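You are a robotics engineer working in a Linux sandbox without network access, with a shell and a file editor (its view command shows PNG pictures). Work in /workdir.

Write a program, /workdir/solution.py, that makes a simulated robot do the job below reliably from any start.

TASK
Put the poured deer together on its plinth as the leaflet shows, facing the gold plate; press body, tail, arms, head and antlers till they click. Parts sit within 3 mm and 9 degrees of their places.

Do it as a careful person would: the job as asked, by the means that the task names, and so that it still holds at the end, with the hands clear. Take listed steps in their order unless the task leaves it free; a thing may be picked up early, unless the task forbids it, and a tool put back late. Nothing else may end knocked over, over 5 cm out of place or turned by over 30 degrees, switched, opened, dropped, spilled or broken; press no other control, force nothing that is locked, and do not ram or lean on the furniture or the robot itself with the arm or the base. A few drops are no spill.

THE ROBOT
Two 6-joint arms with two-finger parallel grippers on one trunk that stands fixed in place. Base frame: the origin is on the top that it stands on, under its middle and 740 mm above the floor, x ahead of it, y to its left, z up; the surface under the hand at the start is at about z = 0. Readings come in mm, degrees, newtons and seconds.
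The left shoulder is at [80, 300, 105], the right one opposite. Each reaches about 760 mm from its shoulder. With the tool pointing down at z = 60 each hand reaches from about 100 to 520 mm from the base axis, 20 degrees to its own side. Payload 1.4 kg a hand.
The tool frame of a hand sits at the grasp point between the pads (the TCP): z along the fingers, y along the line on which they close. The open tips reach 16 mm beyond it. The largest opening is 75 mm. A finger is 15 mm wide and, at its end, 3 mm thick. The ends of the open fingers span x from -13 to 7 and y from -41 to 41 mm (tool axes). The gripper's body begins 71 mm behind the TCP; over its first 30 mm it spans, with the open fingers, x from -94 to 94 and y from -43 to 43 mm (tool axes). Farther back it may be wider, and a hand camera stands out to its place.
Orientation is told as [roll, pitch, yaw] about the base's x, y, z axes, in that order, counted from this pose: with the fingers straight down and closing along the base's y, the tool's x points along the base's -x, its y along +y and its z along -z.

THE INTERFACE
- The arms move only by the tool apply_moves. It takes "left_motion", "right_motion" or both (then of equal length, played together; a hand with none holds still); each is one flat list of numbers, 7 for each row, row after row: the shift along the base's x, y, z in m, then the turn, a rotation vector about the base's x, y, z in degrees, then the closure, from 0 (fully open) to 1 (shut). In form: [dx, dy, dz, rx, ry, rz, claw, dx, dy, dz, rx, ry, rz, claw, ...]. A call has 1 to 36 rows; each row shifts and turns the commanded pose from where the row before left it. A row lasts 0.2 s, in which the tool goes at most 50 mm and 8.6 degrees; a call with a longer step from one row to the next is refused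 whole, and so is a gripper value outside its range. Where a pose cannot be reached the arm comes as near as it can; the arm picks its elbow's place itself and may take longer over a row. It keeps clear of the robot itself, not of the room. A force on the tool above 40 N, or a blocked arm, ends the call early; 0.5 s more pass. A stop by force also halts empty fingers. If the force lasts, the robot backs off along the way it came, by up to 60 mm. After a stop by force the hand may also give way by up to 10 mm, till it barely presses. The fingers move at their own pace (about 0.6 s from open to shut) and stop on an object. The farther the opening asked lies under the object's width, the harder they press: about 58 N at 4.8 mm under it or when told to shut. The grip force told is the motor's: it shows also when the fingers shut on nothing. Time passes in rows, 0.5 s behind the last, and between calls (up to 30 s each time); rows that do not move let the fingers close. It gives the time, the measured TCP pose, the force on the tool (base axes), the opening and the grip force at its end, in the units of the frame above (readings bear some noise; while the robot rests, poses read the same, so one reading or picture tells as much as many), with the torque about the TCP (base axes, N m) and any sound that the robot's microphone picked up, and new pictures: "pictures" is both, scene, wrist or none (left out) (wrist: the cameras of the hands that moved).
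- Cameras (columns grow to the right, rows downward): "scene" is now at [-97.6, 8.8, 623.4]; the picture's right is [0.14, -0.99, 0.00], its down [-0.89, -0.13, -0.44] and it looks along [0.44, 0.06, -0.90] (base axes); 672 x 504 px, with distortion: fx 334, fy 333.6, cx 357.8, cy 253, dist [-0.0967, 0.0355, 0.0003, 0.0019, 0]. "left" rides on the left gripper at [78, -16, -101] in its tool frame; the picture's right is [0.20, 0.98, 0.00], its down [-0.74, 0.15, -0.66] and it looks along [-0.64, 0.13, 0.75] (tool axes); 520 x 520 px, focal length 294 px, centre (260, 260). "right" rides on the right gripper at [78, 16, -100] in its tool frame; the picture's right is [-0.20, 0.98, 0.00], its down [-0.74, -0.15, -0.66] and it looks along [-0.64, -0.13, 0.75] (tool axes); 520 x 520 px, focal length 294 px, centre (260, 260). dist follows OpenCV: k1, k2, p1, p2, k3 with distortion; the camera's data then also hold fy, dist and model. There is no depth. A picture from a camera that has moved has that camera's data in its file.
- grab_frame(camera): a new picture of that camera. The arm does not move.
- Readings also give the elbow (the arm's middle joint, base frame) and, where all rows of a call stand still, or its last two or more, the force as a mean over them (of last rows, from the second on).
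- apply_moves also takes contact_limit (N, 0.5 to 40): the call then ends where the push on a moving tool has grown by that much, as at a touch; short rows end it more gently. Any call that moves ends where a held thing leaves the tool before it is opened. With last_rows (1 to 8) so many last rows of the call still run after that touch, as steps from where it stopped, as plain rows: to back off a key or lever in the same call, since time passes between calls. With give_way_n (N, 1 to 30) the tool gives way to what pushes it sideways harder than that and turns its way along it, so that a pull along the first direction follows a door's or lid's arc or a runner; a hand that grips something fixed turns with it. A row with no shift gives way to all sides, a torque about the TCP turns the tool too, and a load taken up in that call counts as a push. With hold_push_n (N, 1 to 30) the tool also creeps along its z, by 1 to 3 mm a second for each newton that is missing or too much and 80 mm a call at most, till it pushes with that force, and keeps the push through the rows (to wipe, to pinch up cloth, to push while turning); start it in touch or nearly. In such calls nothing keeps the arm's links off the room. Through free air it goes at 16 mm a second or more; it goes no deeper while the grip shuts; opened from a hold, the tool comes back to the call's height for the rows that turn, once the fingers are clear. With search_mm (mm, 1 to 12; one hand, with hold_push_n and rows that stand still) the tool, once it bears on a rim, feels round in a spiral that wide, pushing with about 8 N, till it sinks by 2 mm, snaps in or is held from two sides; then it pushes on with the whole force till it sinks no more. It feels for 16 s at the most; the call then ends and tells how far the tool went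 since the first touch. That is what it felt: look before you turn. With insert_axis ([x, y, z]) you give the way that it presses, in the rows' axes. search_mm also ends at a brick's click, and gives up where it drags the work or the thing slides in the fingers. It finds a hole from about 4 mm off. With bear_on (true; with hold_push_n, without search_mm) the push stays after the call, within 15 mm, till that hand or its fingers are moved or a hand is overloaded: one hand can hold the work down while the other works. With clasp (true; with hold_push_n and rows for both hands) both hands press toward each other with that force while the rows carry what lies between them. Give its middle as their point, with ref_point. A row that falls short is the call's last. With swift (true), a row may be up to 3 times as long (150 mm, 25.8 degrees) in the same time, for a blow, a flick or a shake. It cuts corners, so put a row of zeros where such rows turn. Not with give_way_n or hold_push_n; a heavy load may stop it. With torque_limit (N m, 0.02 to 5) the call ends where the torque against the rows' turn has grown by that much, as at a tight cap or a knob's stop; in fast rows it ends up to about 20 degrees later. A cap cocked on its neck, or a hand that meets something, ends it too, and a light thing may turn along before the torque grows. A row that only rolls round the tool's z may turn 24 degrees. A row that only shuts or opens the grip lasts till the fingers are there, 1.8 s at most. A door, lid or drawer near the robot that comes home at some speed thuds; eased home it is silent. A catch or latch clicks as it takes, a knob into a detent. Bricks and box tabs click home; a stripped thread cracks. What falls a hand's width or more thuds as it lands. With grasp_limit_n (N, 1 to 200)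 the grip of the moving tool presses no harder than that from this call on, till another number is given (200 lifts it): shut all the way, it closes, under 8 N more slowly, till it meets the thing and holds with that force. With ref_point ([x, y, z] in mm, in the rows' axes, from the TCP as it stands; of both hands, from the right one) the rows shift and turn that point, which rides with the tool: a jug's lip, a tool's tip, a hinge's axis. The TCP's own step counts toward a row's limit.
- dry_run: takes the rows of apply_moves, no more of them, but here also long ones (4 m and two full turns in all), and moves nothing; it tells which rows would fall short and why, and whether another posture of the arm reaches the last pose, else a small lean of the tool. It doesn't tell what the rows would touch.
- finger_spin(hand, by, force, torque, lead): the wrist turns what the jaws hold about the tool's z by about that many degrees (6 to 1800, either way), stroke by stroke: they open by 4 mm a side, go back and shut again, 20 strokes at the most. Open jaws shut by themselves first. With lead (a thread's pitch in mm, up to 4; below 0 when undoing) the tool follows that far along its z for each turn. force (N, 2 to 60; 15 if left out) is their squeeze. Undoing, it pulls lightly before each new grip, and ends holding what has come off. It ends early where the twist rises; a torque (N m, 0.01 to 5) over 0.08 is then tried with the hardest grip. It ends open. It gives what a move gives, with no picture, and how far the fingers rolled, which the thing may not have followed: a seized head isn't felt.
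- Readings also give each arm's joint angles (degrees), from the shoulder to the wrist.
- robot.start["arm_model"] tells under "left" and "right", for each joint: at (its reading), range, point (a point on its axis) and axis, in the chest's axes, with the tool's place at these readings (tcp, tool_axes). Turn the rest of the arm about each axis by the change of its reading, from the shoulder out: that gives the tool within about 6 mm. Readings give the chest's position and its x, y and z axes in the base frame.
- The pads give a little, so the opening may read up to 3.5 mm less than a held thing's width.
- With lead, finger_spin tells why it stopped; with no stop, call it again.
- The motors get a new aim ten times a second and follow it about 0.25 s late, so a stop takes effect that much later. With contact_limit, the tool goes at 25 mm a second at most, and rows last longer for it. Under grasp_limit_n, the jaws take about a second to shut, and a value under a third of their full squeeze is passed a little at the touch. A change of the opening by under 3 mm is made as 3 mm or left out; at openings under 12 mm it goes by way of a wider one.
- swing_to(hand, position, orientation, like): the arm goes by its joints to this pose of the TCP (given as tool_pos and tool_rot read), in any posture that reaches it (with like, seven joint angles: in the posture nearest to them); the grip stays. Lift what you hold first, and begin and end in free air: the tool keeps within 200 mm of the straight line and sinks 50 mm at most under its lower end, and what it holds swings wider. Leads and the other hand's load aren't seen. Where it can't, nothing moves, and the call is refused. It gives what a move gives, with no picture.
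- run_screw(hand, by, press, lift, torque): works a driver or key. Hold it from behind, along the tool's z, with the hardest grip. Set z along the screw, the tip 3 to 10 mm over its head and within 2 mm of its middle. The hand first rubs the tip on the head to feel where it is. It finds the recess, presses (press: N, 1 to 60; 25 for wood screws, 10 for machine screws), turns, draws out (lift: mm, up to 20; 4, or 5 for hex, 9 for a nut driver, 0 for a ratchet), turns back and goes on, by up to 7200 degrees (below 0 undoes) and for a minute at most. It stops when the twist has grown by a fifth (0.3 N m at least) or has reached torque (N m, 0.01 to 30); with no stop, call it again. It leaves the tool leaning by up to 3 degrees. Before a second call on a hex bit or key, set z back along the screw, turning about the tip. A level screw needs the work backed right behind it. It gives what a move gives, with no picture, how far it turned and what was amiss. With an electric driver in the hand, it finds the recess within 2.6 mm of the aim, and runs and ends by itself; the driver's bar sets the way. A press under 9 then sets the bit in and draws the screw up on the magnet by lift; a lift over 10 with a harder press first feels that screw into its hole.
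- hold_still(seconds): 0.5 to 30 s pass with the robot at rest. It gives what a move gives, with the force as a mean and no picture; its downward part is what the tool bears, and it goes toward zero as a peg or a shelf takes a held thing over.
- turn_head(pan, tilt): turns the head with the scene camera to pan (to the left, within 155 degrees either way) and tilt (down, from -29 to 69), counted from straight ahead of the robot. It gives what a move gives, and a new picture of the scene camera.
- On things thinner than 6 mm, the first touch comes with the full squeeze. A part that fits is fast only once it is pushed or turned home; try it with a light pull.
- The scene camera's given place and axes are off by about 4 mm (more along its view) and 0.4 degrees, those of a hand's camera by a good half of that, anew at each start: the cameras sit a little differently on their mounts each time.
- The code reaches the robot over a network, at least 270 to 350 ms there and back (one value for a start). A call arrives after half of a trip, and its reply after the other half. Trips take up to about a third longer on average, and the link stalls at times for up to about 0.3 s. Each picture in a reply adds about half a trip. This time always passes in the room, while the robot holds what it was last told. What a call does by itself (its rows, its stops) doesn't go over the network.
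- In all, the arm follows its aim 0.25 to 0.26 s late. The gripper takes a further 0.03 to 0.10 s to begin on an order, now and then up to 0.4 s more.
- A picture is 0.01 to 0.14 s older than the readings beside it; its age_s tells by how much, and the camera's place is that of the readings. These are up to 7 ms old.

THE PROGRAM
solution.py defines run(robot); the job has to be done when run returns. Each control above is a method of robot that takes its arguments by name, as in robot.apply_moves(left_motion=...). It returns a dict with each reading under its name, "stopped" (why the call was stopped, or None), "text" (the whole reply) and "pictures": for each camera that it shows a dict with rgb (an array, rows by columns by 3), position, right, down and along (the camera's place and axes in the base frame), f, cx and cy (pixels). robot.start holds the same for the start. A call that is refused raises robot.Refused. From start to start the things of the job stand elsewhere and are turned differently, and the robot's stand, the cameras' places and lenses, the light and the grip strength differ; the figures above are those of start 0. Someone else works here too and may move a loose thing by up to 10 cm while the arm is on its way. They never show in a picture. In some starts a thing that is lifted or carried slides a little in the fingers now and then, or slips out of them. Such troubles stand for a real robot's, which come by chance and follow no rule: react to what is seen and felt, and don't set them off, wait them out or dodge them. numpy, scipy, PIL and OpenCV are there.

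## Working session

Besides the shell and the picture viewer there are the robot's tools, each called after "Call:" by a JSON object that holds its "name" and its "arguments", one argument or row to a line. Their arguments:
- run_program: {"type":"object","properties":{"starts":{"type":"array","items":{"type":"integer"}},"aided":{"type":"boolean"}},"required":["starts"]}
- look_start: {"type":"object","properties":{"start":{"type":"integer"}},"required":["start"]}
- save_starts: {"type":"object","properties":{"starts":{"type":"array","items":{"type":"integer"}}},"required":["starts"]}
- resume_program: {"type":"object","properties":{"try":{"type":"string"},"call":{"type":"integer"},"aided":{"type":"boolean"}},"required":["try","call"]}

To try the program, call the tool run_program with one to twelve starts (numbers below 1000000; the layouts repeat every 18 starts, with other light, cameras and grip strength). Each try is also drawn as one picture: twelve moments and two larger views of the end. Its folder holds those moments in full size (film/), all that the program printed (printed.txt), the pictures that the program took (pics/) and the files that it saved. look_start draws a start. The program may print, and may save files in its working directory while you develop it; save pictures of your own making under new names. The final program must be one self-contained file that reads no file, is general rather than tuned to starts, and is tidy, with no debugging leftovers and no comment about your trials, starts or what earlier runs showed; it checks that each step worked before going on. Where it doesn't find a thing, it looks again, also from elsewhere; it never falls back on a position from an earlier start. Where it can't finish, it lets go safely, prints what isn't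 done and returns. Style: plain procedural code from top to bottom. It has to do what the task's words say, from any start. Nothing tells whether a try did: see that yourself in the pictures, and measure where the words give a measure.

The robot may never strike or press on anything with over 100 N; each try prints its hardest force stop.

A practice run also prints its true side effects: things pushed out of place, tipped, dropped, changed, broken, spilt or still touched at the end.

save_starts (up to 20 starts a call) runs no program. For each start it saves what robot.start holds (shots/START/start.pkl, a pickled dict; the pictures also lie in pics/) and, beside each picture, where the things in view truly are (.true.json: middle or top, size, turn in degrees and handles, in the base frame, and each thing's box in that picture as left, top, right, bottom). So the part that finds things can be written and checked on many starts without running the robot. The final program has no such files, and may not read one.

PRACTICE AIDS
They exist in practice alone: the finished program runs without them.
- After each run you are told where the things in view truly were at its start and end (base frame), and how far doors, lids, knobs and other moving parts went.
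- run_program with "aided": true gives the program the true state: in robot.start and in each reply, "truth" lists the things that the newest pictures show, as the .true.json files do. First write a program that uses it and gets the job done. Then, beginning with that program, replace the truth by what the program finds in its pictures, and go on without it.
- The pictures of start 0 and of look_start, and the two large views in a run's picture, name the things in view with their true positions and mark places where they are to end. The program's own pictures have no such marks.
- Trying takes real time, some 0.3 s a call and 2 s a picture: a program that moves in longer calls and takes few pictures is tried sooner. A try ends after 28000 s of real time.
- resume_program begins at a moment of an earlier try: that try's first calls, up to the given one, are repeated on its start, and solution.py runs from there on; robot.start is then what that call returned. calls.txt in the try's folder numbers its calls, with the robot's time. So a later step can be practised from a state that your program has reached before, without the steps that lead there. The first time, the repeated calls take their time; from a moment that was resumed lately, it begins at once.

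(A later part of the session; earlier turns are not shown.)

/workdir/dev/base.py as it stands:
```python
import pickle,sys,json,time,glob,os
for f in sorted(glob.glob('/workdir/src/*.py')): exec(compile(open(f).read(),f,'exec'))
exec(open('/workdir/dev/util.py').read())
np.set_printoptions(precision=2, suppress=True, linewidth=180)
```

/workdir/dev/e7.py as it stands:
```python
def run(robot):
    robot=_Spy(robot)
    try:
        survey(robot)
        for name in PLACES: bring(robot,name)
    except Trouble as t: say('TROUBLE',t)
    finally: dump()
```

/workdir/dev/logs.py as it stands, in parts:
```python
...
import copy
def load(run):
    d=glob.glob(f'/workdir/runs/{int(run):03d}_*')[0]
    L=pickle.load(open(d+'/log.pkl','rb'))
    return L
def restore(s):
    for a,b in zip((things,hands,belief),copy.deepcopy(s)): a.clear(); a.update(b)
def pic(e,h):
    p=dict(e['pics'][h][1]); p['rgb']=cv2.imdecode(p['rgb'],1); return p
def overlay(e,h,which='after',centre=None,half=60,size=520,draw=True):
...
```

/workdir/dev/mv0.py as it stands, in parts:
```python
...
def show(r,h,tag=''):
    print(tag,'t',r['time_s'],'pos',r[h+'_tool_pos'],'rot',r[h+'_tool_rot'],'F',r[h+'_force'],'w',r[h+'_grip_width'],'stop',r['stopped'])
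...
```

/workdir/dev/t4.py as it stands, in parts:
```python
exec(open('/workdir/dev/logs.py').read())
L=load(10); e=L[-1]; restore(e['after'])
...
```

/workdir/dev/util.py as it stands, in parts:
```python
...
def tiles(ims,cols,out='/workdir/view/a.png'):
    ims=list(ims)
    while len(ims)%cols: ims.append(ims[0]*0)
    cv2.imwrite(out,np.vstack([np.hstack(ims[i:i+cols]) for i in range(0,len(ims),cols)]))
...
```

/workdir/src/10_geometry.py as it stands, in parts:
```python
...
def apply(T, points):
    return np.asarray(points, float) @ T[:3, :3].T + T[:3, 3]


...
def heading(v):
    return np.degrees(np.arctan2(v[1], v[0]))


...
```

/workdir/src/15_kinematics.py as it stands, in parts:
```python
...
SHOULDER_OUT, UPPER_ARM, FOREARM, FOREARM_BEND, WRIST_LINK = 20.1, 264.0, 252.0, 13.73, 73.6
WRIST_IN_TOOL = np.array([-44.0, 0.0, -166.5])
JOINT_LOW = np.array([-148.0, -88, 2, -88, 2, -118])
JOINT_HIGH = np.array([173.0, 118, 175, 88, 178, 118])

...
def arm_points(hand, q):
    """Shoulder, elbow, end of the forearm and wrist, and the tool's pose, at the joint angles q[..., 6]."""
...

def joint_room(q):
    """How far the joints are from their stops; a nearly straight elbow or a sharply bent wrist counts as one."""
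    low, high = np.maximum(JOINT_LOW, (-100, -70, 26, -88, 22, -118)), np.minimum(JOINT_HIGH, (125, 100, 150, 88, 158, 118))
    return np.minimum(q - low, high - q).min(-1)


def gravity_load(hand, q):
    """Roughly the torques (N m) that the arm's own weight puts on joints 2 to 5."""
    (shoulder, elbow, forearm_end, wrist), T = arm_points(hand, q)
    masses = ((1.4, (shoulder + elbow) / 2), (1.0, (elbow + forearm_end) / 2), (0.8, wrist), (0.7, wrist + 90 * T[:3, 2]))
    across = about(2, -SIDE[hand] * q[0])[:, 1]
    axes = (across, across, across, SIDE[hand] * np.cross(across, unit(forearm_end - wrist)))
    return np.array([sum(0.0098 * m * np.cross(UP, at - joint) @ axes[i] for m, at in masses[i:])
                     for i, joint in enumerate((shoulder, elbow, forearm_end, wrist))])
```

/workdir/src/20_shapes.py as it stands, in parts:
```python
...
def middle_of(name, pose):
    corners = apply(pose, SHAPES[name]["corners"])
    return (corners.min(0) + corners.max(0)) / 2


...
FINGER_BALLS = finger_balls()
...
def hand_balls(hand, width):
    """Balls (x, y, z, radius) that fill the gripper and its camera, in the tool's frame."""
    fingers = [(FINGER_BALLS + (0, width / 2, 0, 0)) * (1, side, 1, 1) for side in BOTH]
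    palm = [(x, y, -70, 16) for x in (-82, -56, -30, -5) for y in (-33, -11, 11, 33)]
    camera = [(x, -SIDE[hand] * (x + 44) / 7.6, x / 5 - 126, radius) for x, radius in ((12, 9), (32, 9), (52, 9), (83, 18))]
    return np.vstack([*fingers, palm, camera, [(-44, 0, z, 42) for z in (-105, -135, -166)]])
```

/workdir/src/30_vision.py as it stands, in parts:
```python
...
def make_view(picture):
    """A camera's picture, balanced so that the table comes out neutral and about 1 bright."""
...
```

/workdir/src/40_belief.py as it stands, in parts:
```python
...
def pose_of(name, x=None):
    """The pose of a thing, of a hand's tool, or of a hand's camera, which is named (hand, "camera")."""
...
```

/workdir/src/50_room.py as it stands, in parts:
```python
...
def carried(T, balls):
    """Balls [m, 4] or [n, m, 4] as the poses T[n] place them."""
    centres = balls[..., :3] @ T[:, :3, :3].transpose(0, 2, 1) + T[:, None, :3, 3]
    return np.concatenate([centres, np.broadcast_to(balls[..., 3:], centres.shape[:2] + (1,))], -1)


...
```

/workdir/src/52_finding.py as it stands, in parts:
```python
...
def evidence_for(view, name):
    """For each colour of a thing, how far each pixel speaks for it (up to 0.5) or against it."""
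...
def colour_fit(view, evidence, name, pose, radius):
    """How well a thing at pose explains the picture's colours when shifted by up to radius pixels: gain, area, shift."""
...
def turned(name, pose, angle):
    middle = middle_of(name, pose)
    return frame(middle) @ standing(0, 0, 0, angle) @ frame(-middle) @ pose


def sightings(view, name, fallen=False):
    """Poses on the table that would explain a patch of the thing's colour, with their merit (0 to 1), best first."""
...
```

```bash
cd /workdir; cat > dev/t5.py <<'EOF'
exec(open('/workdir/dev/base.py').read())
import re
L=pickle.load(open('runs/011_start0/log.pkl','rb')); ok=[];bad=[];kinds=[]
for i,(Q,t) in enumerate(L):
    m=re.search(r'\(row (\d+): ([^;]*)',t)
    if not m: ok+=list(Q)
    else:
        k=int(m.group(1))-1; ok+=list(Q[:k])
        if k>7: bad.append(Q[k]); kinds.append((i%5,m.group(2)))
ok,bad=np.array(ok),np.array(bad); print(len(ok),len(bad)); import collections; print(collections.Counter(kinds))
def seg(p,a,b):
    d=b-a; t=np.clip(((p-a)*d).sum(-1)/(d*d).sum(-1),0,1); return np.linalg.norm(p-a-t[...,None]*d,axis=-1)
def feats(Q):
    P,T=arm_points('left',Q); B=carried(T,hand_balls('left',37)); c=B[...,:3]; r=B[...,3]; nf=2*len(FINGER_BALLS)
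    up=seg(c,P[:,None,0],P[:,None,1])-r; foot=seg(c,np.array([60,300,0.]),np.array([60,300,105.]))-r; pole=np.hypot(c[...,0],c[...,1])-r
    foot2=seg(c,np.array([60,-300,0.]),np.array([60,-300,105.]))-r
    parts=[slice(0,nf),slice(nf,nf+16),slice(nf+16,nf+20),slice(nf+20,None)]
    return np.stack([np.stack([x[:,s].min(1) for s in parts],1) for x in (up,foot,pole,foot2)],1)
fo,fb=feats(ok),feats(bad)
print('rows: upper arm, foot, pole, other foot; cols finger palm camera wrist'); print(fo.min(0))
lim=fo.min(0); ex=(fb-lim).reshape(len(fb),-1); w=ex.argmin(1)
for k in range(16):
    if (w==k).any(): print(k//4,k%4,np.sort(fb.reshape(len(fb),-1)[w==k,k]).round(0))
EOF
python dev/t5.py
```

```text
16903 148
Counter({(2, "the arm would meet the robot's body"): 31, (0, "the arm would meet the robot's body"): 30, (3, "the arm would meet the robot's body"): 29, (1, "the arm would meet the robot's body"): 29, (4, 'the arm would meet the other arm'): 18, (4, "the arm would meet the robot's body"): 11})
rows: upper arm, foot, pole, other foot; cols finger palm camera wrist
[[ 47.4   46.16  10.38  70.83]
 [ 30.36  63.91  29.99  90.58]
 [  5.96 -14.26 -11.43 -24.47]
 [ 47.3   44.35  34.2   78.61]]
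0 0 [ 46.  49.  50.  56.  57.  59.  59.  60.  60.  60.  60.  60.  61.  65.  70.  79.  79.  80.  97.  99. 115. 118.]
0 1 [ 42.  53.  56.  61.  65.  79.  81.  83.  88.  91. 106.]
0 2 [30. 30. 32. 33. 34. 35. 37. 37. 40. 40. 41. 41. 42. 42. 42. 42. 43. 43. 46. 47. 48. 51. 51. 62.]
0 3 [ 93.  98. 103.]
1 0 [27. 35. 46. 53. 79. 84.]
1 1 [62. 62. 65. 74.]
1 2 [54. 54. 55. 57. 59. 59. 60.]
1 3 [ 91.  93.  94.  95.  98.  98. 105. 107. 119. 119.]
2 0 [-0. 10. 11. 15. 15. 17. 24. 27. 27. 45. 46. 50. 62. 69. 71. 93.]
2 1 [-6. -3.]
2 2 [-8.  2. 10. 27.]
2 3 [-30. -27. -26. -17.  -9.   1.   1.   5.  17.  17.  23.  29.  32.  35.  38.  48.  49.]
3 0 [ 54.  59.  62.  65.  66.  67.  95.  96. 109. 117. 123. 143.]
3 2 [119. 144.]
3 3 [ 71.  71. 104. 129. 141. 148. 159. 181.]
```

```bash
cd /workdir; cat >> dev/t5.py <<'EOF'
def low(Q):
    P,T=arm_points('left',Q); B=carried(T,hand_balls('left',37)); nf=2*len(FINGER_BALLS)
    return np.stack([(B[:,s,2]-B[:,s,3]).min(1) for s in (slice(0,nf),slice(nf,nf+16),slice(nf+16,nf+20),slice(nf+20,None))],1),P,T
lo,P,T=low(ok); print('ok low',lo.min(0))
lo,P,T=low(bad)
for i in range(len(bad)):
    if kinds[i][0]<3 and i%2==0: print(kinds[i][0],bad[i].round(0),fb[i,0].round(0),fb[i,1].round(0),lo[i].round(0),apply(T[i],[78,-16,-101]).round(0))
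EOF
python dev/t5.py | tail -50
```

```text
3 0 [ 54.  59.  62.  65.  66.  67.  95.  96. 109. 117. 123. 143.]
3 2 [119. 144.]
3 3 [ 71.  71. 104. 129. 141. 148. 159. 181.]
ok low [-61.99 -67.19 -68.29 -47.84]
1 [ 38.  20. 132.  74. 104.   4.] [ 90.  98.  34. 124.] [ 67. 112.  93. 142.] [ -1.  -0. 115.  31.] [129. 238. 153.]
0 [ -41.  -42.  145.   69.   85. -101.] [ 62.  57. 127.  74.] [ 82.  76. 142.  91.] [ 45. 113. 146. 129.] [ 77. 470. 156.]
0 [ 54. -16. 139.  68.  71. -85.] [ 84.  79. 127. 104.] [103.  99. 142. 123.] [ 14.  78.  97. 104.] [208. 252. 109.]
2 [ 51.  13. 128.  77.  98.  11.] [ 93. 106.  51. 130.] [ 86. 129. 111. 155.] [ 30.  32. 142.  63.] [100. 205. 170.]
2 [ 32. -48. 145.  69.  86.  19.] [44. 42. 48. 73.] [63. 60. 65. 89.] [ 51. 118. 143. 139.] [ 28. 250. 153.]
1 [ 83. -38. 141.  77. 116.  36.] [64. 59. 42. 83.] [76. 74. 55. 98.] [ 60. 119. 134. 146.] [ 16. 274. 146.]
2 [ 53.   6. 135.  75. 108.  24.] [ 79.  81.  45. 106.] [ 66. 101.  82. 127.] [ 24.  32. 134.  65.] [ 71. 221. 151.]
0 [ 36. -26. 146.  62.  70.  62.] [ 83.  75. 132.  88.] [100.  92. 149. 107.] [ 38.  76. 169. 100.] [ 64. 135. 179.]
0 [-94. -52. 139.  55.  38. -22.] [149. 138.  43. 145.] [160. 151.  54. 157.] [150. 179. 141. 212.] [ 89. 349. 159.]
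0 [ 35. -23. 137.  79.  71. -88.] [ 61.  64. 122.  94.] [ 81.  83. 135. 112.] [ 45. 108. 128. 134.] [201. 317. 139.]
1 [-27.  17. 134.  79. 101.  80.] [ 72.  76. 146. 104.] [ 53.  95. 168. 125.] [-7. 22. 60. 44.] [237. 269.  73.]
2 [ 11.  14. 137.  72.  97. -27.] [ 65.  67.  48. 103.] [ 49.  85.  95. 120.] [  2.   3. 119.  35.] [146. 333. 157.]
1 [-35. -35. 145.  69.  87. -90.] [ 62.  57. 121.  75.] [ 82.  77. 137.  93.] [ 37. 107. 140. 119.] [ 80. 459. 149.]
1 [  8.  -5. 131.  75. 131.  25.] [116. 114.  40. 134.] [135. 134.  73. 158.] [ 64.  95. 143. 119.] [132. 283. 155.]
0 [-12. -39. 143.  69.  69.  22.] [56. 53. 73. 86.] [ 75.  71. 100. 103.] [ 59. 117. 174. 137.] [ 91. 225. 183.]
0 [ 16. -31. 137.  78. 102.  46.] [49. 58. 89. 93.] [ 68.  75. 105. 110.] [ 62. 128. 159. 147.] [ 86. 208. 169.]
2 [ 74. -11. 135.  74.  93. -64.] [ 79.  79. 124. 107.] [ 98.  98. 146. 128.] [ 33.  81. 159. 104.] [188. 233. 168.]
2 [ 56.  52. 127.  80.  92.  10.] [ 79. 101.  54. 126.] [ 35. 101. 127. 116.] [-58. -66.  46. -43.] [105. 172. 114.]
0 [ 15. -31. 140.  49.  65. -21.] [137. 130.  41. 144.] [155. 148.  59. 162.] [ 58. 116. 116. 146.] [136. 278. 129.]
2 [  7.  19. 131.  74. 139.  29.] [128. 124.  42. 140.] [137. 136.  73. 164.] [ 20.  18. 104.  49.] [149. 289. 118.]
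1 [ 67.  19. 138.  72. 121. -10.] [ 79.  76.  35. 109.] [ 88.  90.  94. 125.] [ -1.  -3. 115.  28.] [128. 240. 162.]
1 [-56.  -0. 133.  67. 101.  43.] [ 99.  98. 108. 131.] [106. 118. 127. 152.] [  6.  55. 117.  78.] [190. 347. 127.]
1 [ 59.  27. 128.  72.  94.  -0.] [109. 116.  47. 139.] [ 74. 128. 104. 154.] [-18. -18.  96.   9.] [107. 199. 139.]
0 [-84.  12. 122.  78.  93.  51.] [115. 118. 151. 151.] [118. 145. 185. 180.] [ 23.  51. 139.  80.] [177. 452. 148.]
2 [ 80.  10. 125.  80. 101. -34.] [ 97. 102.  87. 136.] [105. 128. 151. 163.] [ 47.  53. 164.  83.] [146. 195. 194.]
2 [  9. -36. 140.  77.  70. -49.] [46. 49. 50. 81.] [62. 64. 67. 97.] [ 55. 119. 145. 143.] [ 87. 351. 156.]
2 [-63.  31. 125.  76.  81.   2.] [107. 119.  60. 145.] [ 79. 133. 128. 163.] [-19. -20.  97.   8.] [147. 401. 145.]
0 [ 53.   5. 133.  65.  63. -13.] [123. 121.  42. 140.] [127. 138.  81. 161.] [ 11.  36. 134.  66.] [ 96. 221. 148.]
0 [ 43.  29. 123.  79.  88. -23.] [ 99. 114.  62. 145.] [ 85. 139. 132. 169.] [-11. -11. 109.  22.] [177. 232. 153.]
2 [-72. -30. 135.  64.  73. -25.] [110. 108.  42. 133.] [128. 126.  65. 150.] [ 68. 133. 151. 157.] [ 61. 357. 162.]
2 [-67. -28. 142.  64.  88. -41.] [68. 65. 64. 97.] [ 89.  85.  78. 116.] [ 35. 105. 139. 116.] [ 17. 369. 149.]
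1 [-51. -53. 142.  76.  57. -74.] [52. 49. 63. 82.] [66. 62. 73. 94.] [ 76. 134. 116. 162.] [ 48. 381. 130.]
0 [-57. -22. 138.  67.  83. -31.] [ 80.  80.  46. 112.] [100.  99.  70. 130.] [ 39. 107. 149. 121.] [ 52. 364. 159.]
0 [-33. -28. 145.  68.  83.  77.] [ 64.  58. 130.  75.] [ 83.  78. 147.  94.] [ 31.  88. 150. 104.] [230. 257. 159.]
2 [  2.   9. 145.  68. 117. -89.] [ 68.  59. 143.  81.] [ 67.  65. 164.  98.] [ -3.   3. 105.  35.] [223. 432. 128.]
1 [ 53. -30. 137.  80.  99.  93.] [ 60.  65. 142.  87.] [ 79.  82. 159. 105.] [ 57. 126. 150. 144.] [ 59. 121. 161.]
2 [  19.  -33.  145.   66.  112. -104.] [ 66.  56. 153.  83.] [ 86.  76. 168. 101.] [ 61.  95. 189. 117.] [239. 385. 202.]
1 [-54.   3. 134.  68. 100.  56.] [ 92.  91. 130. 125.] [ 94. 111. 147. 145.] [ -4.  42. 101.  66.] [213. 347. 111.]
0 [ 75. -32. 135.  77.  90. -50.] [ 60.  66.  90. 101.] [ 79.  83. 116. 118.] [ 76. 146. 183. 155.] [150. 282. 193.]
0 [ 93.  12. 126.  74.  97. -52.] [115. 114. 125. 145.] [120. 136. 164. 169.] [ 14.  34. 138.  64.] [146. 155. 158.]
0 [ 94.  -0. 141.  77. 141. -37.] [100.  90.  94.  98.] [116. 107. 153. 118.] [ 61.  58. 176.  86.] [141. 201. 229.]
1 [-74. -25. 141.  61.  93.  21.] [ 86.  83.  55. 108.] [106. 102.  69. 127.] [ 29.  99. 132. 112.] [127. 337. 142.]
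0 [-38.  24. 131.  77.  73. -16.] [ 86.  95.  30. 119.] [ 60. 110. 101. 139.] [ -6.  -7. 114.  27.] [139. 358. 160.]
2 [ 21. -29. 141.  63. 108.  23.] [ 90.  87.  41. 107.] [108. 105.  55. 125.] [ 38. 103. 124. 126.] [ 93. 246. 136.]
1 [-43.   5. 144.  81.  46. -85.] [52. 45. 44. 73.] [65. 62. 51. 93.] [23. 39. 63. 70.] [ 65. 361.  78.]
2 [-46.  -0. 136.  70. 102.  65.] [ 82.  81. 137. 114.] [ 86. 101. 152. 134.] [-1. 52. 94. 73.] [223. 323. 105.]
```

```bash
cd /workdir; cat >> dev/t5.py <<'EOF'
print('----')
sel=np.array([k[0]<3 for k in kinds]); b=bad[sel]; f=fb[sel]
cam=f[:,0,2]; s=b[:,2]+b[:,3]
for i in np.argsort(s)[:60]: print(int(s[i]),int(cam[i]),int(b[i,2]),end=' | ')
so=ok[:,2]+ok[:,3]; print(); print(np.percentile(so,[50,80,90,95,99,100]))
print(np.sort(fo[:,0,2])[:40:2].round(0))
# wrist-shoulder distance
def ws(Q):
    P,T=arm_points('left',Q); return np.linalg.norm(P[:,3]-P[:,0],axis=1), seg(apply_(T,[0,0,-70]),P[:,0],P[:,1]), seg(apply_(T,[-44,0,-100]),P[:,0],P[:,1])
apply_=lambda T,p: T[:,:3,:3]@np.array(p,float)+T[:,:3,3]
for x,y in zip(ws(b[cam>56]),ws(ok)): print(np.percentile(x,[0,10,50,90,100]),np.percentile(y,[0,1,5,20]))
for k in (3,4):
  for i in range(len(bad)):
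    if kinds[i][0]==k and i%2: print(k,kinds[i][1][-9:],bad[i].round(0),fb[i,2].round(0),fb[i,3].round(0),fb[i,0,2].round(0),T[i,:3,3].round(0))
EOF
python dev/t5.py | sed -n '/----/,$p'
```

```text
----
189 41 139 | 189 113 121 | 192 68 130 | 192 42 138 | 193 42 138 | 195 43 136 | 195 124 130 | 196 40 137 | 198 42 132 | 198 41 134 | 199 46 134 | 199 40 133 | 199 125 126 | 200 150 121 | 200 108 133 | 200 37 132 | 200 46 128 | 200 107 122 | 201 43 131 | 201 59 124 | 201 43 136 | 201 51 124 | 201 75 133 | 202 54 141 | 202 40 133 | 202 62 122 | 202 130 134 | 202 141 144 | 203 40 140 | 204 45 137 | 204 32 133 | 205 41 131 | 205 87 125 | 205 51 127 | 205 33 131 | 205 137 135 | 205 63 142 | 205 39 130 | 206 48 131 | 206 36 132 | 206 40 129 | 206 34 132 | 207 127 139 | 207 44 139 | 207 117 133 | 207 127 139 | 207 53 127 | 207 29 132 | 207 132 145 | 208 32 133 | 208 30 131 | 208 124 135 | 209 47 137 | 209 34 137 | 209 123 139 | 210 155 146 | 210 142 135 | 210 152 145 | 210 142 140 | 210 44 135 | 
[177.52 193.34 199.67 204.24 211.95 231.32]
[10. 16. 23. 29. 32. 34. 34. 35. 36. 36. 36. 36. 37. 37. 38. 38. 38. 38. 38. 39.]
[151.64 154.86 183.18 230.87 255.03] [133.94 172.57 199.84 232.98]
[ 83.47 101.24 124.4  152.61 178.53] [ 70.62 110.08 133.56 167.16]
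[114.08 121.26 139.9  187.09 220.46] [112.39 140.76 165.48 201.01]
3 ot's body [100.   6. 101.  57. 111.  23.] [ 10.   3.  12. -26.] [221. 222. 337. 254.] 190.0 [ 49. -25. 115.]
3 ot's body [ 96.   2. 103.  72.  93. -61.] [19. -6. 80. -9.] [273. 270. 363. 297.] 196.0 [ 75.  24. 126.]
3 ot's body [ 86.   2. 113.  57. 130.  71.] [109.  96.  10.  42.] [280. 274. 301. 288.] 247.0 [158.  12.  92.]
3 ot's body [ 90.  21.  95.  51. 107.  23.] [82. 74.  2. 56.] [148. 143. 258. 177.] 226.0 [ 91. -75.  56.]
3 ot's body [104. -10. 121.  65.  92. -41.] [ 15.   7. 112.  31.] [324. 318. 417. 346.] 123.0 [43. 91. 90.]
3 ot's body [ 96.   2. 122.  55. 112. -87.] [27. 12. 96.  4.] [286. 280. 340. 292.] 235.0 [132.  22.  72.]
3 ot's body [ 92.  -4. 134.  38. 119.  41.] [62. 51. 80. 35.] [282. 274. 374. 304.] 155.0 [106.  53.  22.]
3 ot's body [  95.    6.  106.   70.   93. -100.] [-0. -6. 86. -4.] [265. 261. 313. 283.] 258.0 [89.  4. 94.]
3 ot's body [ 89. -14. 136.  18.  94. -42.] [ 24.  10. 113.  31.] [252. 255. 367. 286.] 172.0 [109. -21.  79.]
3 ot's body [ 88. -16. 134.  17.  89. -69.] [ 15.   4. 117.  27.] [234. 262. 355. 287.] 233.0 [108. -46. 112.]
3 ot's body [ 89.  10. 102.  66.  91.  -4.] [27. 19. 63. 27.] [239. 231. 344. 251.] 136.0 [70. 20. 87.]
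3 ot's body [ 92.  -5. 121.  52.  84. -61.] [ 23.  -3. 104.  12.] [272. 269. 365. 296.] 189.0 [73. 27. 71.]
3 ot's body [  86.  -16.  146.   30.   94. -106.] [ 50.  43. 149.  71.] [320. 320. 384. 339.] 204.0 [132.  38.  29.]
3 ot's body [ 99.  -3. 137.  51. 138.  87.] [86. 73. 79. 49.] [338. 330. 383. 342.] 185.0 [122.  87.  25.]
3 ot's body [ 88.  25.  97.  72. 100.   1.] [46. 37. 60. 45.] [234. 220. 311. 222.] 132.0 [96. 33. 47.]
3 ot's body [ 93.  -3. 134. -13. 137.  33.] [110.  91.  25.   1.] [193. 212. 250. 241.] 297.0 [141. -98. 123.]
3 ot's body [ 97.  11.  73.  79. 127.  73.] [57. 44. 25. -9.] [237. 272. 308. 302.] 266.0 [ 83. -68. 227.]
3 ot's body [ 87.  14.  86.  66. 108.  47.] [91. 79. -8. 51.] [208. 211. 291. 237.] 246.0 [ 99. -65. 139.]
4 ot's body [ 80.  49.  65.  29.  89. -88.] [271. 254. 289. 211.] [ 61.  49. 163.  71.] 339.0 [ 206. -298.   46.]
4 ot's body [ 93.  15. 140. -29. 142.  72.] [113.  95.  59.   1.] [183. 188. 190. 221.] 325.0 [ 142. -113.   31.]
4 ot's body [ 91.  29. 127. -51. 138. -10.] [179. 159. 103.  47.] [120. 118. 208. 148.] 335.0 [ 178. -166.   46.]
4 other arm [ 72.  43. 112. -54.  37. -92.] [190. 175. 265. 177.] [ 59. 115. 186. 127.] 367.0 [ 129. -269.   63.]
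4 other arm [ 88.  31.  84.   8. 142. -90.] [246. 227. 193. 139.] [119. 108. 218. 129.] 264.0 [ 236. -216.  207.]
4 other arm [ 87.  32.  75.  29. 139. -91.] [241. 223. 200. 141.] [134. 123. 233. 141.] 266.0 [ 240. -209.  208.]
4 other arm [ 85.  31.  57.  66.  72. -33.] [136. 126. 121. 121.] [123. 173. 251. 188.] 216.0 [  75. -172.  171.]
4 other arm [ 84.  30.  55.  56.  96. -38.] [192. 178. 168. 131.] [143. 181. 261. 201.] 239.0 [ 156. -207.  204.]
4 other arm [77. 35. 79. 28. 77. 25.] [222. 211. 114. 181.] [ 66.  92. 164. 115.] 299.0 [ 120. -230.   67.]
4 other arm [ 84.  28.  64.  30. 122.  48.] [249. 232. 195. 143.] [181. 193. 144. 219.] 338.0 [ 180. -262.  245.]
4 ot's body [  90.   28.  133.  -46.  108. -100.] [141. 121. 135.  35.] [121. 130. 230. 158.] 315.0 [ 151. -183.   42.]
4 ot's body [ 84.  49.  55.  46. 146.  58.] [260. 245. 225. 191.] [116. 102.  64. 104.] 321.0 [ 230. -235.   90.]
```

```bash
cd /workdir; python - <<'EOF'
import re
p='src/15_kinematics.py'; s=open(p).read()
old=s[s.index('def joint_room'):s.index('def gravity_load')]
new='''def joint_room(q):
    """How far the joints are from their stops, from a straight elbow, and from folding the hand onto the upper arm."""
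    points, T = arm_points("left", q)
    upper, camera = points[..., 1, :] - points[..., 0, :], T[..., :3, :] @ (83, -17, -109, 1) - points[..., 0, :]
    along = np.clip((camera * upper).sum(-1, keepdims=True) / UPPER_ARM ** 2, 0, 1)
    folded = np.minimum(203 - q[..., 2] - q[..., 3], (np.linalg.norm(camera - along * upper, axis=-1) - 64) / 2)
    return np.minimum(np.minimum(q - JOINT_LOW, JOINT_HIGH - q).min(-1), folded)


'''
s=s.replace(old,new)
s=s.replace('JOINT_LOW = np.array([-148.0, -88, 2, -88, 2, -118])','JOINT_LOW = np.array([-100.0, -70, 26, -88, 22, -118])').replace('JOINT_HIGH = np.array([173.0, 118, 175, 88, 178, 118])','JOINT_HIGH = np.array([125.0, 100, 150, 88, 158, 118])')
open(p,'w').write(s)
EOF
cat src/*.py dev/debug.py dev/e7.py > solution.py
```

```text
(no output)
```

Call:
{"name": "run_program", "arguments": {
  "starts": [0,4],
  "aided": true
}}

```text
start 0: the program ran to its end; ended at 286 s after 134 calls; force stops 0; side effects: none; picture: runs/012_start0/film.png
truly, at the start (base frame, mm): figure plinth middle [196.0, 44.0, 32.0], turned -109.0 degrees; deer leg middle [153.0, 228.0, 18.0], turned 179.0 degrees; deer leg middle [285.0, 173.0, 18.0], turned 28.0 degrees; bell collar middle [494.0, -184.0, 6.0], turned 89.0 degrees; deer body middle [345.0, 87.0, 37.0], turned -157.0 degrees; deer head middle [310.0, 409.0, 23.0], turned -176.0 degrees; deer tail middle [348.0, -90.0, 51.0], turned -91.0 degrees; deer arm middle [168.0, -120.0, 10.0], turned -53.0 degrees; antler middle [337.0, -48.0, 61.0], turned 179.0 degrees; deer arm middle [391.0, -327.0, 10.0], turned 111.0 degrees; antler middle [336.0, -174.0, 61.0], turned -1.0 degrees; deer leaflet middle [577.0, 189.0, 133.0], turned -79.0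 degrees; figure parts rack middle [344.0, -90.0, 22.0], turned -91.0 degrees
truly, at the end (base frame, mm): figure plinth middle [260.0, 57.0, 32.0], turned -67.0 degrees; deer leg middle [253.0, 72.0, 32.0], turned -125.0 degrees; deer leg middle [266.0, 41.0, 32.0], turned 85.0 degrees; bell collar middle [494.0, -184.0, 6.0], turned 89.0 degrees; deer body middle [345.0, 87.0, 37.0], turned -157.0 degrees; deer tail middle [348.0, -90.0, 51.0], turned -91.0 degrees; deer arm middle [168.0, -120.0, 10.0], turned -53.0 degrees; antler middle [337.0, -48.0, 61.0], turned 179.0 degrees; deer arm middle [391.0, -327.0, 10.0], turned 111.0 degrees; antler middle [336.0, -174.0, 61.0], turned -1.0 degrees; figure parts rack middle [344.0, -90.0, 22.0], turned -91.0 degrees; deer leaflet middle [577.0, 189.0, 133.0], turned -79.0 degrees
0.96 right:0.96 0.3s
[40] plan first leg right to plinth 1.1
[43] look r plin:0.96 file:0.81 right:0.94 0.4s
[51] look r plin:0.95 file:0.87 right:0.70 0.3s
[60] look r plin:0.92 file:0.88 0.3s
[60] plan first leg right to plinth 0.3
[62] look r plin:0.87 body:0.90 file:0.88 sele:0.95 orar:0.96 0.7s
[69] look r plin:0.84 body:0.72 file:0.91 sele:0.96 orar:0.99 0.5s
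[76] look r plin:0.84 body:0.86 file:0.89 sele:0.94 orar:0.93 0.6s
[80] above [ 0.1  0.2 52.3  0.  -0.  -0. ] F [0.2, 0.5, -1.0] w 28.1
[81] down [-0.2 -0.2 50.1  0.4 -0.1 -0. ] F [0.3, 1.1, 0.5] w 28.1
[82] down [-0.1  0.2 25.8  0.   0.1 -0.1] F [0.2, -0.4, 0.2] w 28.1
[83] down [-1.2 -0.1  2.   0.1  0.  -0. ] F [0.1, -0.2, 1.3] w 28.1
[84] look r plin:0.76 body:0.78 file:0.74 sele:0.98 orar:0.94 0.5s
[84] seen [-1.1  0.4  2.5 -0.  -0.1 -0.5] F None w None
[87] look r plin:0.78 body:0.82 file:0.88 sele:0.89 orar:0.92 right:0.75 0.4s
[87] left first leg [-0.1 -0.8  2.8  0.6 -0.1 -0.8]
[87] plan second leg left to plinth 0.2
[91] look l plin:0.92 body:0.93 file:0.93 sele:0.99 left:0.85 0.4s
[93] look l plin:0.82 body:0.88 file:0.98 sele:1.00 left:0.78 0.5s
[98] look l plin:0.91 body:0.71 file:0.91 sele:0.99 left:0.54 0.5s
[106] look l plin:0.76 body:0.88 file:0.98 sele:0.98 0.4s
[106] plan second leg left to plinth 0.0
[108] look l plin:0.82 body:0.96 file:1.00 sele:0.97 orar:0.98 0.5s
[115] look l plin:0.85 body:0.95 file:1.00 sele:0.94 orar:1.00 0.5s
[119] look l plin:0.81 body:0.94 file:1.00 sele:0.95 orar:1.00 0.4s
[125] above [-0.  -0.8 53.7 -0.1 -0.1  0. ] F [-0.4, 0.8, -0.4] w 29.6
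[126] down [-0.6  0.9 48.1  0.2  0.1 -0.1] F [0.1, 0.1, -0.2] w 29.6
[127] down [-0.7  1.  24.3  0.1  0.2  0. ] F [-1.3, -0.3, 0.0] w 29.6
[128] down [-1.   0.9  0.5  0.1  0.4 -0.1] F [0.0, -0.5, 2.1] w 29.6
[129] look l rack:1.00 plin:0.86 body:0.94 file:0.88 sele:0.78 orar:0.93 0.5s
[129] seen [-0.3  0.3  0.5  0.   0.2 -0.1] F None w None
[132] look l rack:0.96 plin:0.83 body:0.93 file:0.97 sele:0.91 orar:0.97 left:0.92 0.4s
[132] left second leg [-0.  -0.6  0.6  0.9 -0.4  0.3]
[132] plan body left to plinth 0.2
[134]   ~ apply_moves stopped in row 7 (left hand): the held thing left the tool; the commanded pose is now the measured one stopped in row 7 (left hand): the held thing left the tool; the commanded pose is now the measured one
[134] TROUBLE the left arm stopped on its way: stopped in row 7 (left hand): the held thing left the tool; the commanded pose is now the measured one
[134] real time 212 cpu 50

start 4: the program ran to its end; ended at 346 s after 170 calls; force stops 0; side effects: none; picture: runs/012_start4/film.png
truly, at the start (base frame, mm): figure plinth middle [297.0, 70.0, 32.0], turned -147.0 degrees; deer leg middle [205.0, 260.0, 18.0], turned -176.0 degrees; deer leg middle [297.0, 230.0, 18.0], turned 80.0 degrees; bell collar middle [158.0, -118.0, 6.0], turned -125.0 degrees; deer body middle [128.0, 47.0, 37.0], turned 87.0 degrees; deer head middle [125.0, 178.0, 23.0], turned -167.0 degrees; deer tail middle [323.0, -149.0, 51.0], turned -72.0 degrees; deer arm middle [394.0, -333.0, 10.0], turned -81.0 degrees; antler middle [299.0, -113.0, 61.0], turned -162.0 degrees; deer arm middle [425.0, 74.0, 10.0], turned -63.0 degrees; antler middle [338.0, -233.0, 61.0], turned 18.0 degrees; figure parts rack middle [319.0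, -150.0, 22.0], turned -72.0 degrees; deer leaflet middle [582.0, 111.0, 133.0], turned -90.0 degrees
truly, at the end (base frame, mm): figure plinth middle [295.0, 68.0, 32.0], turned -147.0 degrees; deer leg middle [281.0, 59.0, 32.0], turned 30.0 degrees; deer leg middle [310.0, 77.0, 32.0], turned -8.0 degrees; bell collar middle [158.0, -118.0, 6.0], turned -125.0 degrees; deer body middle [292.0, 72.0, 87.0], turned 33.0 degrees; deer head middle [125.0, 178.0, 23.0], turned -167.0 degrees; deer tail middle [323.0, -149.0, 51.0], turned -72.0 degrees; deer arm middle [394.0, -333.0, 10.0], turned -81.0 degrees; antler middle [299.0, -113.0, 61.0], turned -162.0 degrees; deer arm middle [425.0, 74.0, 10.0], turned -63.0 degrees; antler middle [338.0, -233.0, 61.0], turned 18.0 degrees; figure parts rack middle [319.0, -150.0, 22.0], turned -72.0 degrees; deer leaflet middle [582.0, 111.0, 133.0], turned -90.0 degrees
ile:0.81 sele:0.97 left:0.79 0.4s
[90] look l plin:0.99 file:0.97 sele:0.94 0.3s
[90] plan second leg left to plinth 0.0
[92] look l plin:0.65 body:0.62 head:1.00 sele:0.91 grar:0.95 goan:0.90 0.6s
[99] look l plin:0.62 head:1.00 sele:0.90 grar:0.96 goan:0.90 0.8s
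[104] look l plin:0.63 body:0.65 head:1.00 sele:0.89 grar:0.93 goan:0.89 0.5s
[110] above [-0.5  0.2 51.8  0.2 -0.   0.2] F [-0.3, -0.5, -0.8] w 29.7
[111] down [ 1.  -0.7 50.5 -0.1 -0.3 -0.1] F [1.1, -0.7, 0.5] w 29.7
[112] down [ 1.7 -1.2 24.4 -0.2 -0.5 -0.2] F [-0.1, -0.3, -0.9] w 29.7
[113] down [ 1.9 -1.1  0.4 -0.1 -0.5  0. ] F [1.1, -1.4, 3.0] w 29.7
[114] look l rack:0.95 plin:0.68 file:0.80 sele:0.59 grar:0.94 tail:0.47 goan:0.95 0.6s
[114] seen [ 0.8  0.5  0.3 -0.2 -0.5 -0.2] F None w None
[117] look l plin:0.68 head:1.00 file:0.86 sele:0.80 grar:0.90 tail:0.52 goan:0.97 left:0.93 0.4s
[117] left second leg [ 0.7  0.2  1.2 -0.5  1.1 -0.7]
[117] plan body right to plinth 0.5
[121] look r plin:0.87 body:0.83 head:0.89 file:1.00 coll:1.00 right:0.96 0.4s
[123] look r plin:1.00 body:0.90 head:0.81 coll:0.97 right:0.91 0.5s
[128] look r body:0.91 head:0.97 coll:1.00 right:0.86 0.4s
[132] look r body:0.90 head:0.81 coll:1.00 0.4s
[132] plan body right to plinth 0.4
[134] look r plin:0.99 body:0.89 sele:1.00 grar:1.00 0.4s
[141] look r plin:0.98 body:0.89 grar:0.99 0.5s
[148] look r plin:0.99 body:0.88 grar:0.97 0.5s
[154] above [-0.2 -0.1 16.9 -0.  -0.  -0.3] F [0.1, 0.3, -0.2] w 17.1
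[155] down [-0.1  0.2 12.4  0.4 -0.1  0.1] F [1.1, 0.1, -0.7] w 17.1
[156] down [-0.5  0.4  8.6  0.3 -0.1  0.1] F [0.0, 0.3, -0.3] w 17.1
[157] down [-0.1  0.5  1.7  0.1  0.1  0. ] F [0.3, 0.7, 2.7] w 17.1
[158]   ~ apply_moves None heard: snap
[158] pressed [-1.6 -0.3 -3.   4.1  0.2 -0.3] F [3.4, -4.3, 17.2] w 17.1
[159] look r plin:1.00 grar:0.88 0.8s
[159] seen [-0.6 -0.6 -1.8  4.3  0.1 -0.4] F None w None
[160]   ~ apply_moves None right hand out of reach, approached as far as the arm can: row 1 (row 1: the arm can't take that pose from this posture; short by 0.0 mm and 4.0 degrees)
[162] look r plin:0.61 body:0.79 grar:0.95 right:0.92 0.4s
[162] left body [-0.9 -0.5 -0.3 -0.7  0.1 -1.2]
[162] plan tail right to rack 9.2
[165] look r rack:0.97 coll:1.00 blan:1.00 tail:0.85 goan:0.95 right:0.91 0.4s
[167] look r rack:0.97 coll:1.00 blan:1.00 tail:0.77 goan:0.97 right:0.88 0.4s
[170] look r rack:0.96 blan:1.00 goan:0.93 right:0.87 0.7s
[170] TROUBLE the tail is not where it should be
[170] real time 272 cpu 58
```

```bash
cd /workdir; head -24 runs/012_start0/printed.txt | tail -14; echo; head -32 runs/012_start4/printed.txt
sed -i "s#def load(run):#def load(run,start=''):#; s#{int(run):03d}_\*'#{int(run):03d}_*{start}'#" dev/logs.py
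cat > dev/show.py <<'EOF'
# usage: show.py run start thing half call[:hand]...
exec(open('/workdir/dev/logs.py').read())
L=load(sys.argv[1],'start'+sys.argv[2]); name=sys.argv[3].replace('_',' '); half=float(sys.argv[4]); ims=[]
for a in sys.argv[5:]:
    raw=a.endswith('r'); before=a.endswith('b'); c=int(a.rstrip('rb')); e=[e for e in L if e['call']==c][-1]
    for h in e['pics']:
        restore(e['after']); centre=None if name=='-' else middle_of(name,pose_of(name))
        ims.append(overlay(e,h,'before' if before else 'after',centre,half,400 if len(sys.argv)>7 else 520,not raw))
tiles(ims,min(len(ims),3 if len(ims)!=4 else 2))
EOF
python dev/show.py 12 4 body 90 121 132 148 159 162 162r
```

```text
[29] look r rack:0.80 coll:0.98 blan:0.96 tail:0.80 right:0.96 0.4s
[29] look r rack:0.81 coll:1.00 blan:1.00 tail:0.82 right:0.96 0.4s
[31] look r rack:0.90 blan:0.91 tail:0.86 right:0.93 0.3s
[31] look r rack:0.91 body:0.87 blan:0.92 tail:0.90 right:0.93 0.4s
[40] look r rack:0.90 body:0.91 coll:0.96 tail:0.95 goan:0.96 right:0.97 0.3s
[40] look r rack:0.92 body:0.91 coll:0.98 tail:0.98 goan:0.96 right:0.96 0.3s
[40] plan first leg right to plinth 1.1
[43] look r plin:0.96 file:0.81 right:0.94 0.4s
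[51] look r plin:0.95 file:0.87 right:0.70 0.3s
[60] look r plin:0.92 file:0.88 0.3s
[60] plan first leg right to plinth 0.3
[62] look r plin:0.87 body:0.90 file:0.88 sele:0.95 orar:0.96 0.7s
[69] look r plin:0.84 body:0.72 file:0.91 sele:0.96 orar:0.99 0.5s
[76] look r plin:0.84 body:0.86 file:0.89 sele:0.94 orar:0.93 0.6s

[5] look r orar:1.00 right:0.94 0.3s
[7] look r rack:0.89 blan:0.98 tail:0.76 right:0.93 0.4s
[9] look r rack:0.81 body:1.00 coll:1.00 right:0.95 0.4s
[12] look l plin:0.60 body:0.98 coll:0.98 left:0.92 0.7s
[14] look l grar:0.98 left:0.67 0.2s
[16] look l plin:0.67 grar:0.95 left:0.91 0.2s
[18] look l plin:1.00 body:0.95 head:0.77 file:0.97 sele:1.00 left:0.95 0.4s
[20] look l plin:1.00 sele:0.99 left:0.95 0.2s
[22] look l head:0.48 file:1.00 sele:1.00 left:0.95 0.5s
[25] look r rack:0.93 orar:1.00 blan:0.97 tail:0.82 right:0.93 0.4s
[25] look r rack:0.93 orar:0.95 blan:0.95 tail:0.85 right:0.93 0.4s
[27] look r rack:0.91 blan:0.96 tail:0.80 right:0.95 0.5s
[27] look r rack:0.91 blan:0.99 tail:0.77 right:0.95 0.3s
[36] look r rack:0.99 plin:0.73 orar:0.98 blan:1.00 tail:0.58 goan:0.97 right:0.88 0.6s
[36] look r rack:0.99 plin:0.74 orar:0.95 blan:1.00 tail:0.58 goan:0.95 right:0.88 0.5s
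[36] plan first leg left to plinth 0.8
[40] look l plin:0.93 head:0.84 file:0.97 sele:0.97 left:0.90 0.4s
[42] look l plin:0.98 head:0.77 file:0.94 sele:0.95 left:0.85 0.7s
[44] look l plin:0.96 head:0.84 file:0.98 left:0.49 0.3s
[52] look l plin:0.89 head:0.71 file:0.99 0.2s
[52] plan first leg left to plinth 0.1
[54] look l plin:0.68 head:0.95 file:0.99 sele:0.97 goan:0.89 0.5s
[59] look l rack:0.97 plin:0.69 head:0.97 file:0.97 sele:1.00 goan:0.94 0.6s
[65] look l rack:0.95 plin:0.69 head:1.00 file:0.97 sele:1.00 goan:0.99 0.4s
[69] above [ 0.1  0.2 52.4 -0.1 -0.   0.2] F [-0.5, 0.9, -1.2] w 28.7
[70] down [ 1.  -1.  47.3  0.2  0.2  0.1] F [-0.3, 0.0, -1.0] w 28.7
[71] down [ 0.3 -0.9 24.6 -0.3 -0.3 -0.1] F [0.3, -0.9, 0.1] w 28.7
[72]   ~ apply_moves stopped in row 12 (left hand): the force on the tool changed by as much as was asked; the commanded pose now lies on the row's line, as far along as the tool got stopped in row 12 (left hand): the force on the tool changed by as much as was asked; the commanded pose now lies on the row's line, as far along as the tool got
[72] down [ 0.4 -0.8 10.2 -0.6 -0.6 -0.3] F [1.4, 0.7, -0.4] w 28.7
[73] look l rack:0.98 plin:0.68 head:1.00 file:0.79 0.3s
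[73] seen [ 0.3  0.9 10.3 -0.6 -0.5 -0.1] F None w None
[76] look l rack:0.96 plin:0.70 head:1.00 file:0.92 goan:0.90 left:0.82 0.5s
```

View /workdir/view/a.png

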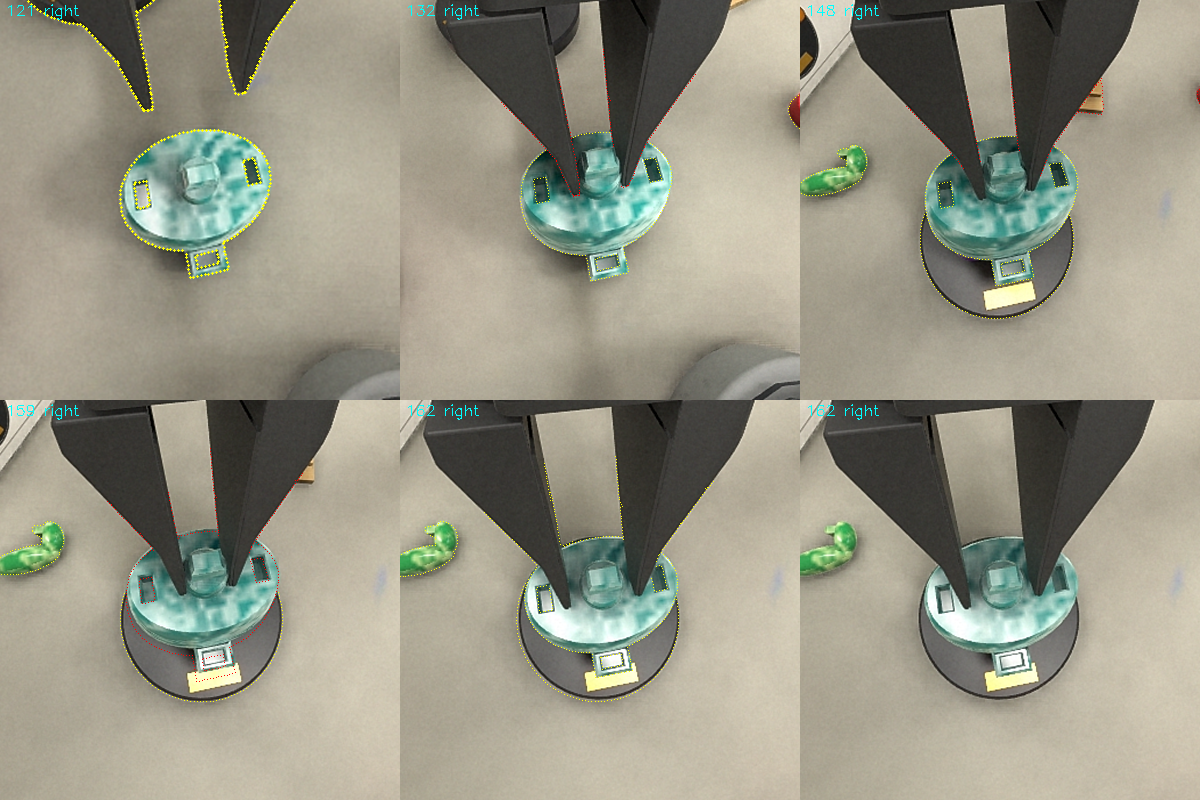

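```bash
cd /workdir; python dev/show.py 12 4 plinth 80 12 14 16 18 20 36; cp view/a.png view/b.png;  python dev/show.py 12 4 tail 40 36 165 167 170 170r 36r
```

```text
(no output)
```

View /workdir/view/b.png

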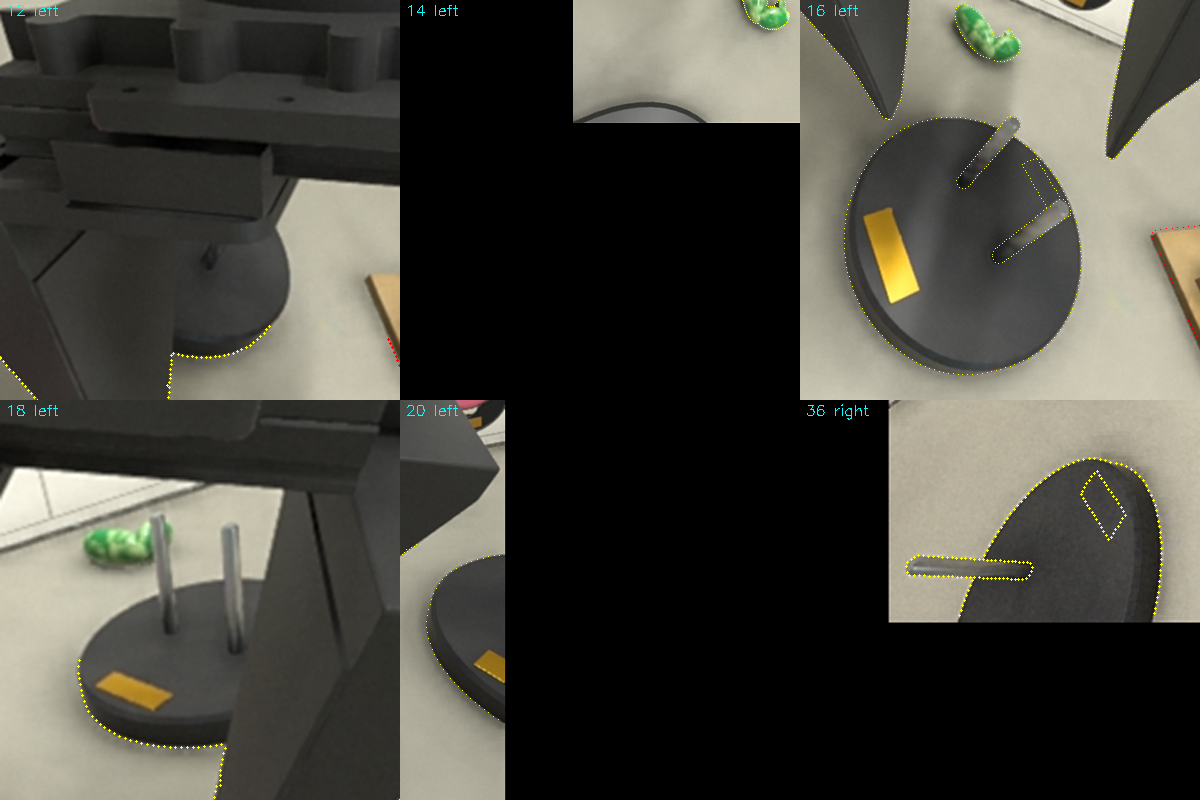

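View /workdir/view/a.png

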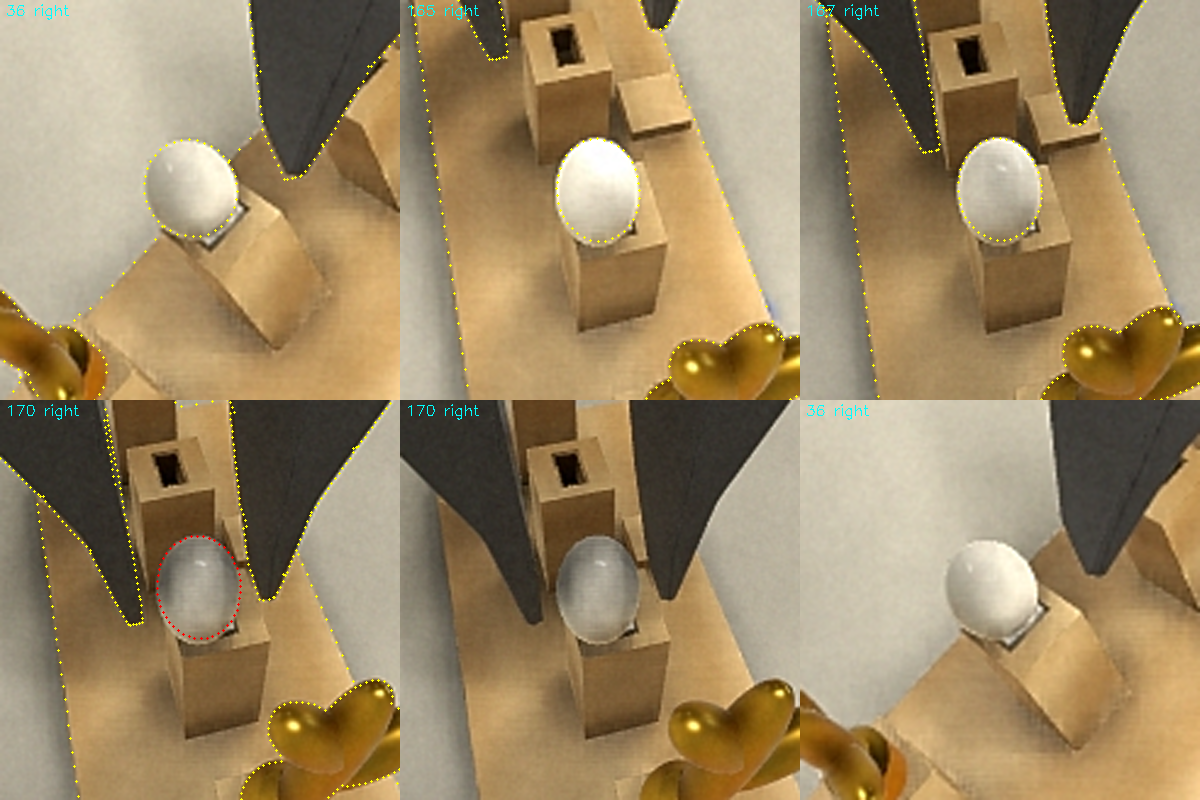

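```bash
cd /workdir; cat > dev/t6.py <<'EOF'
exec(open('/workdir/dev/logs.py').read())
L=load(12,'start4'); e=[e for e in L if e['call']==16][-1]; restore(e['before']); v=make_view(pic(e,'left')); v['pose']=pose_of(('left','camera'))
print(heading(pose_of('plinth')[:3,0]),[(m,heading(P[:3,0]),P[:2,3]) for m,P in sightings(v,'plinth')])
ev=evidence_for(v,'plinth'); P=pose_of('plinth')
print([(a,int(colour_fit(v,ev,'plinth',turned('plinth',P,a),6)[0])) for a in range(0,360,30)])
tiles([np.dstack([np.uint8((x+.5)*255)]*3) for x in ev.values()]+[np.uint8(np.clip(v['rgb'][:,:,::-1]*128,0,255))],3)
EOF
python dev/t6.py
```

```text
53.0 [(np.float64(0.6149292115184389), np.float64(53.0), array([297.86,  72.99]))]
[(0, 9734), (30, 9772), (60, 9664), (90, 9531), (120, 9322), (150, 10731), (180, 10362), (210, 8812), (240, 8959), (270, 9253), (300, 9598), (330, 9780)]
```

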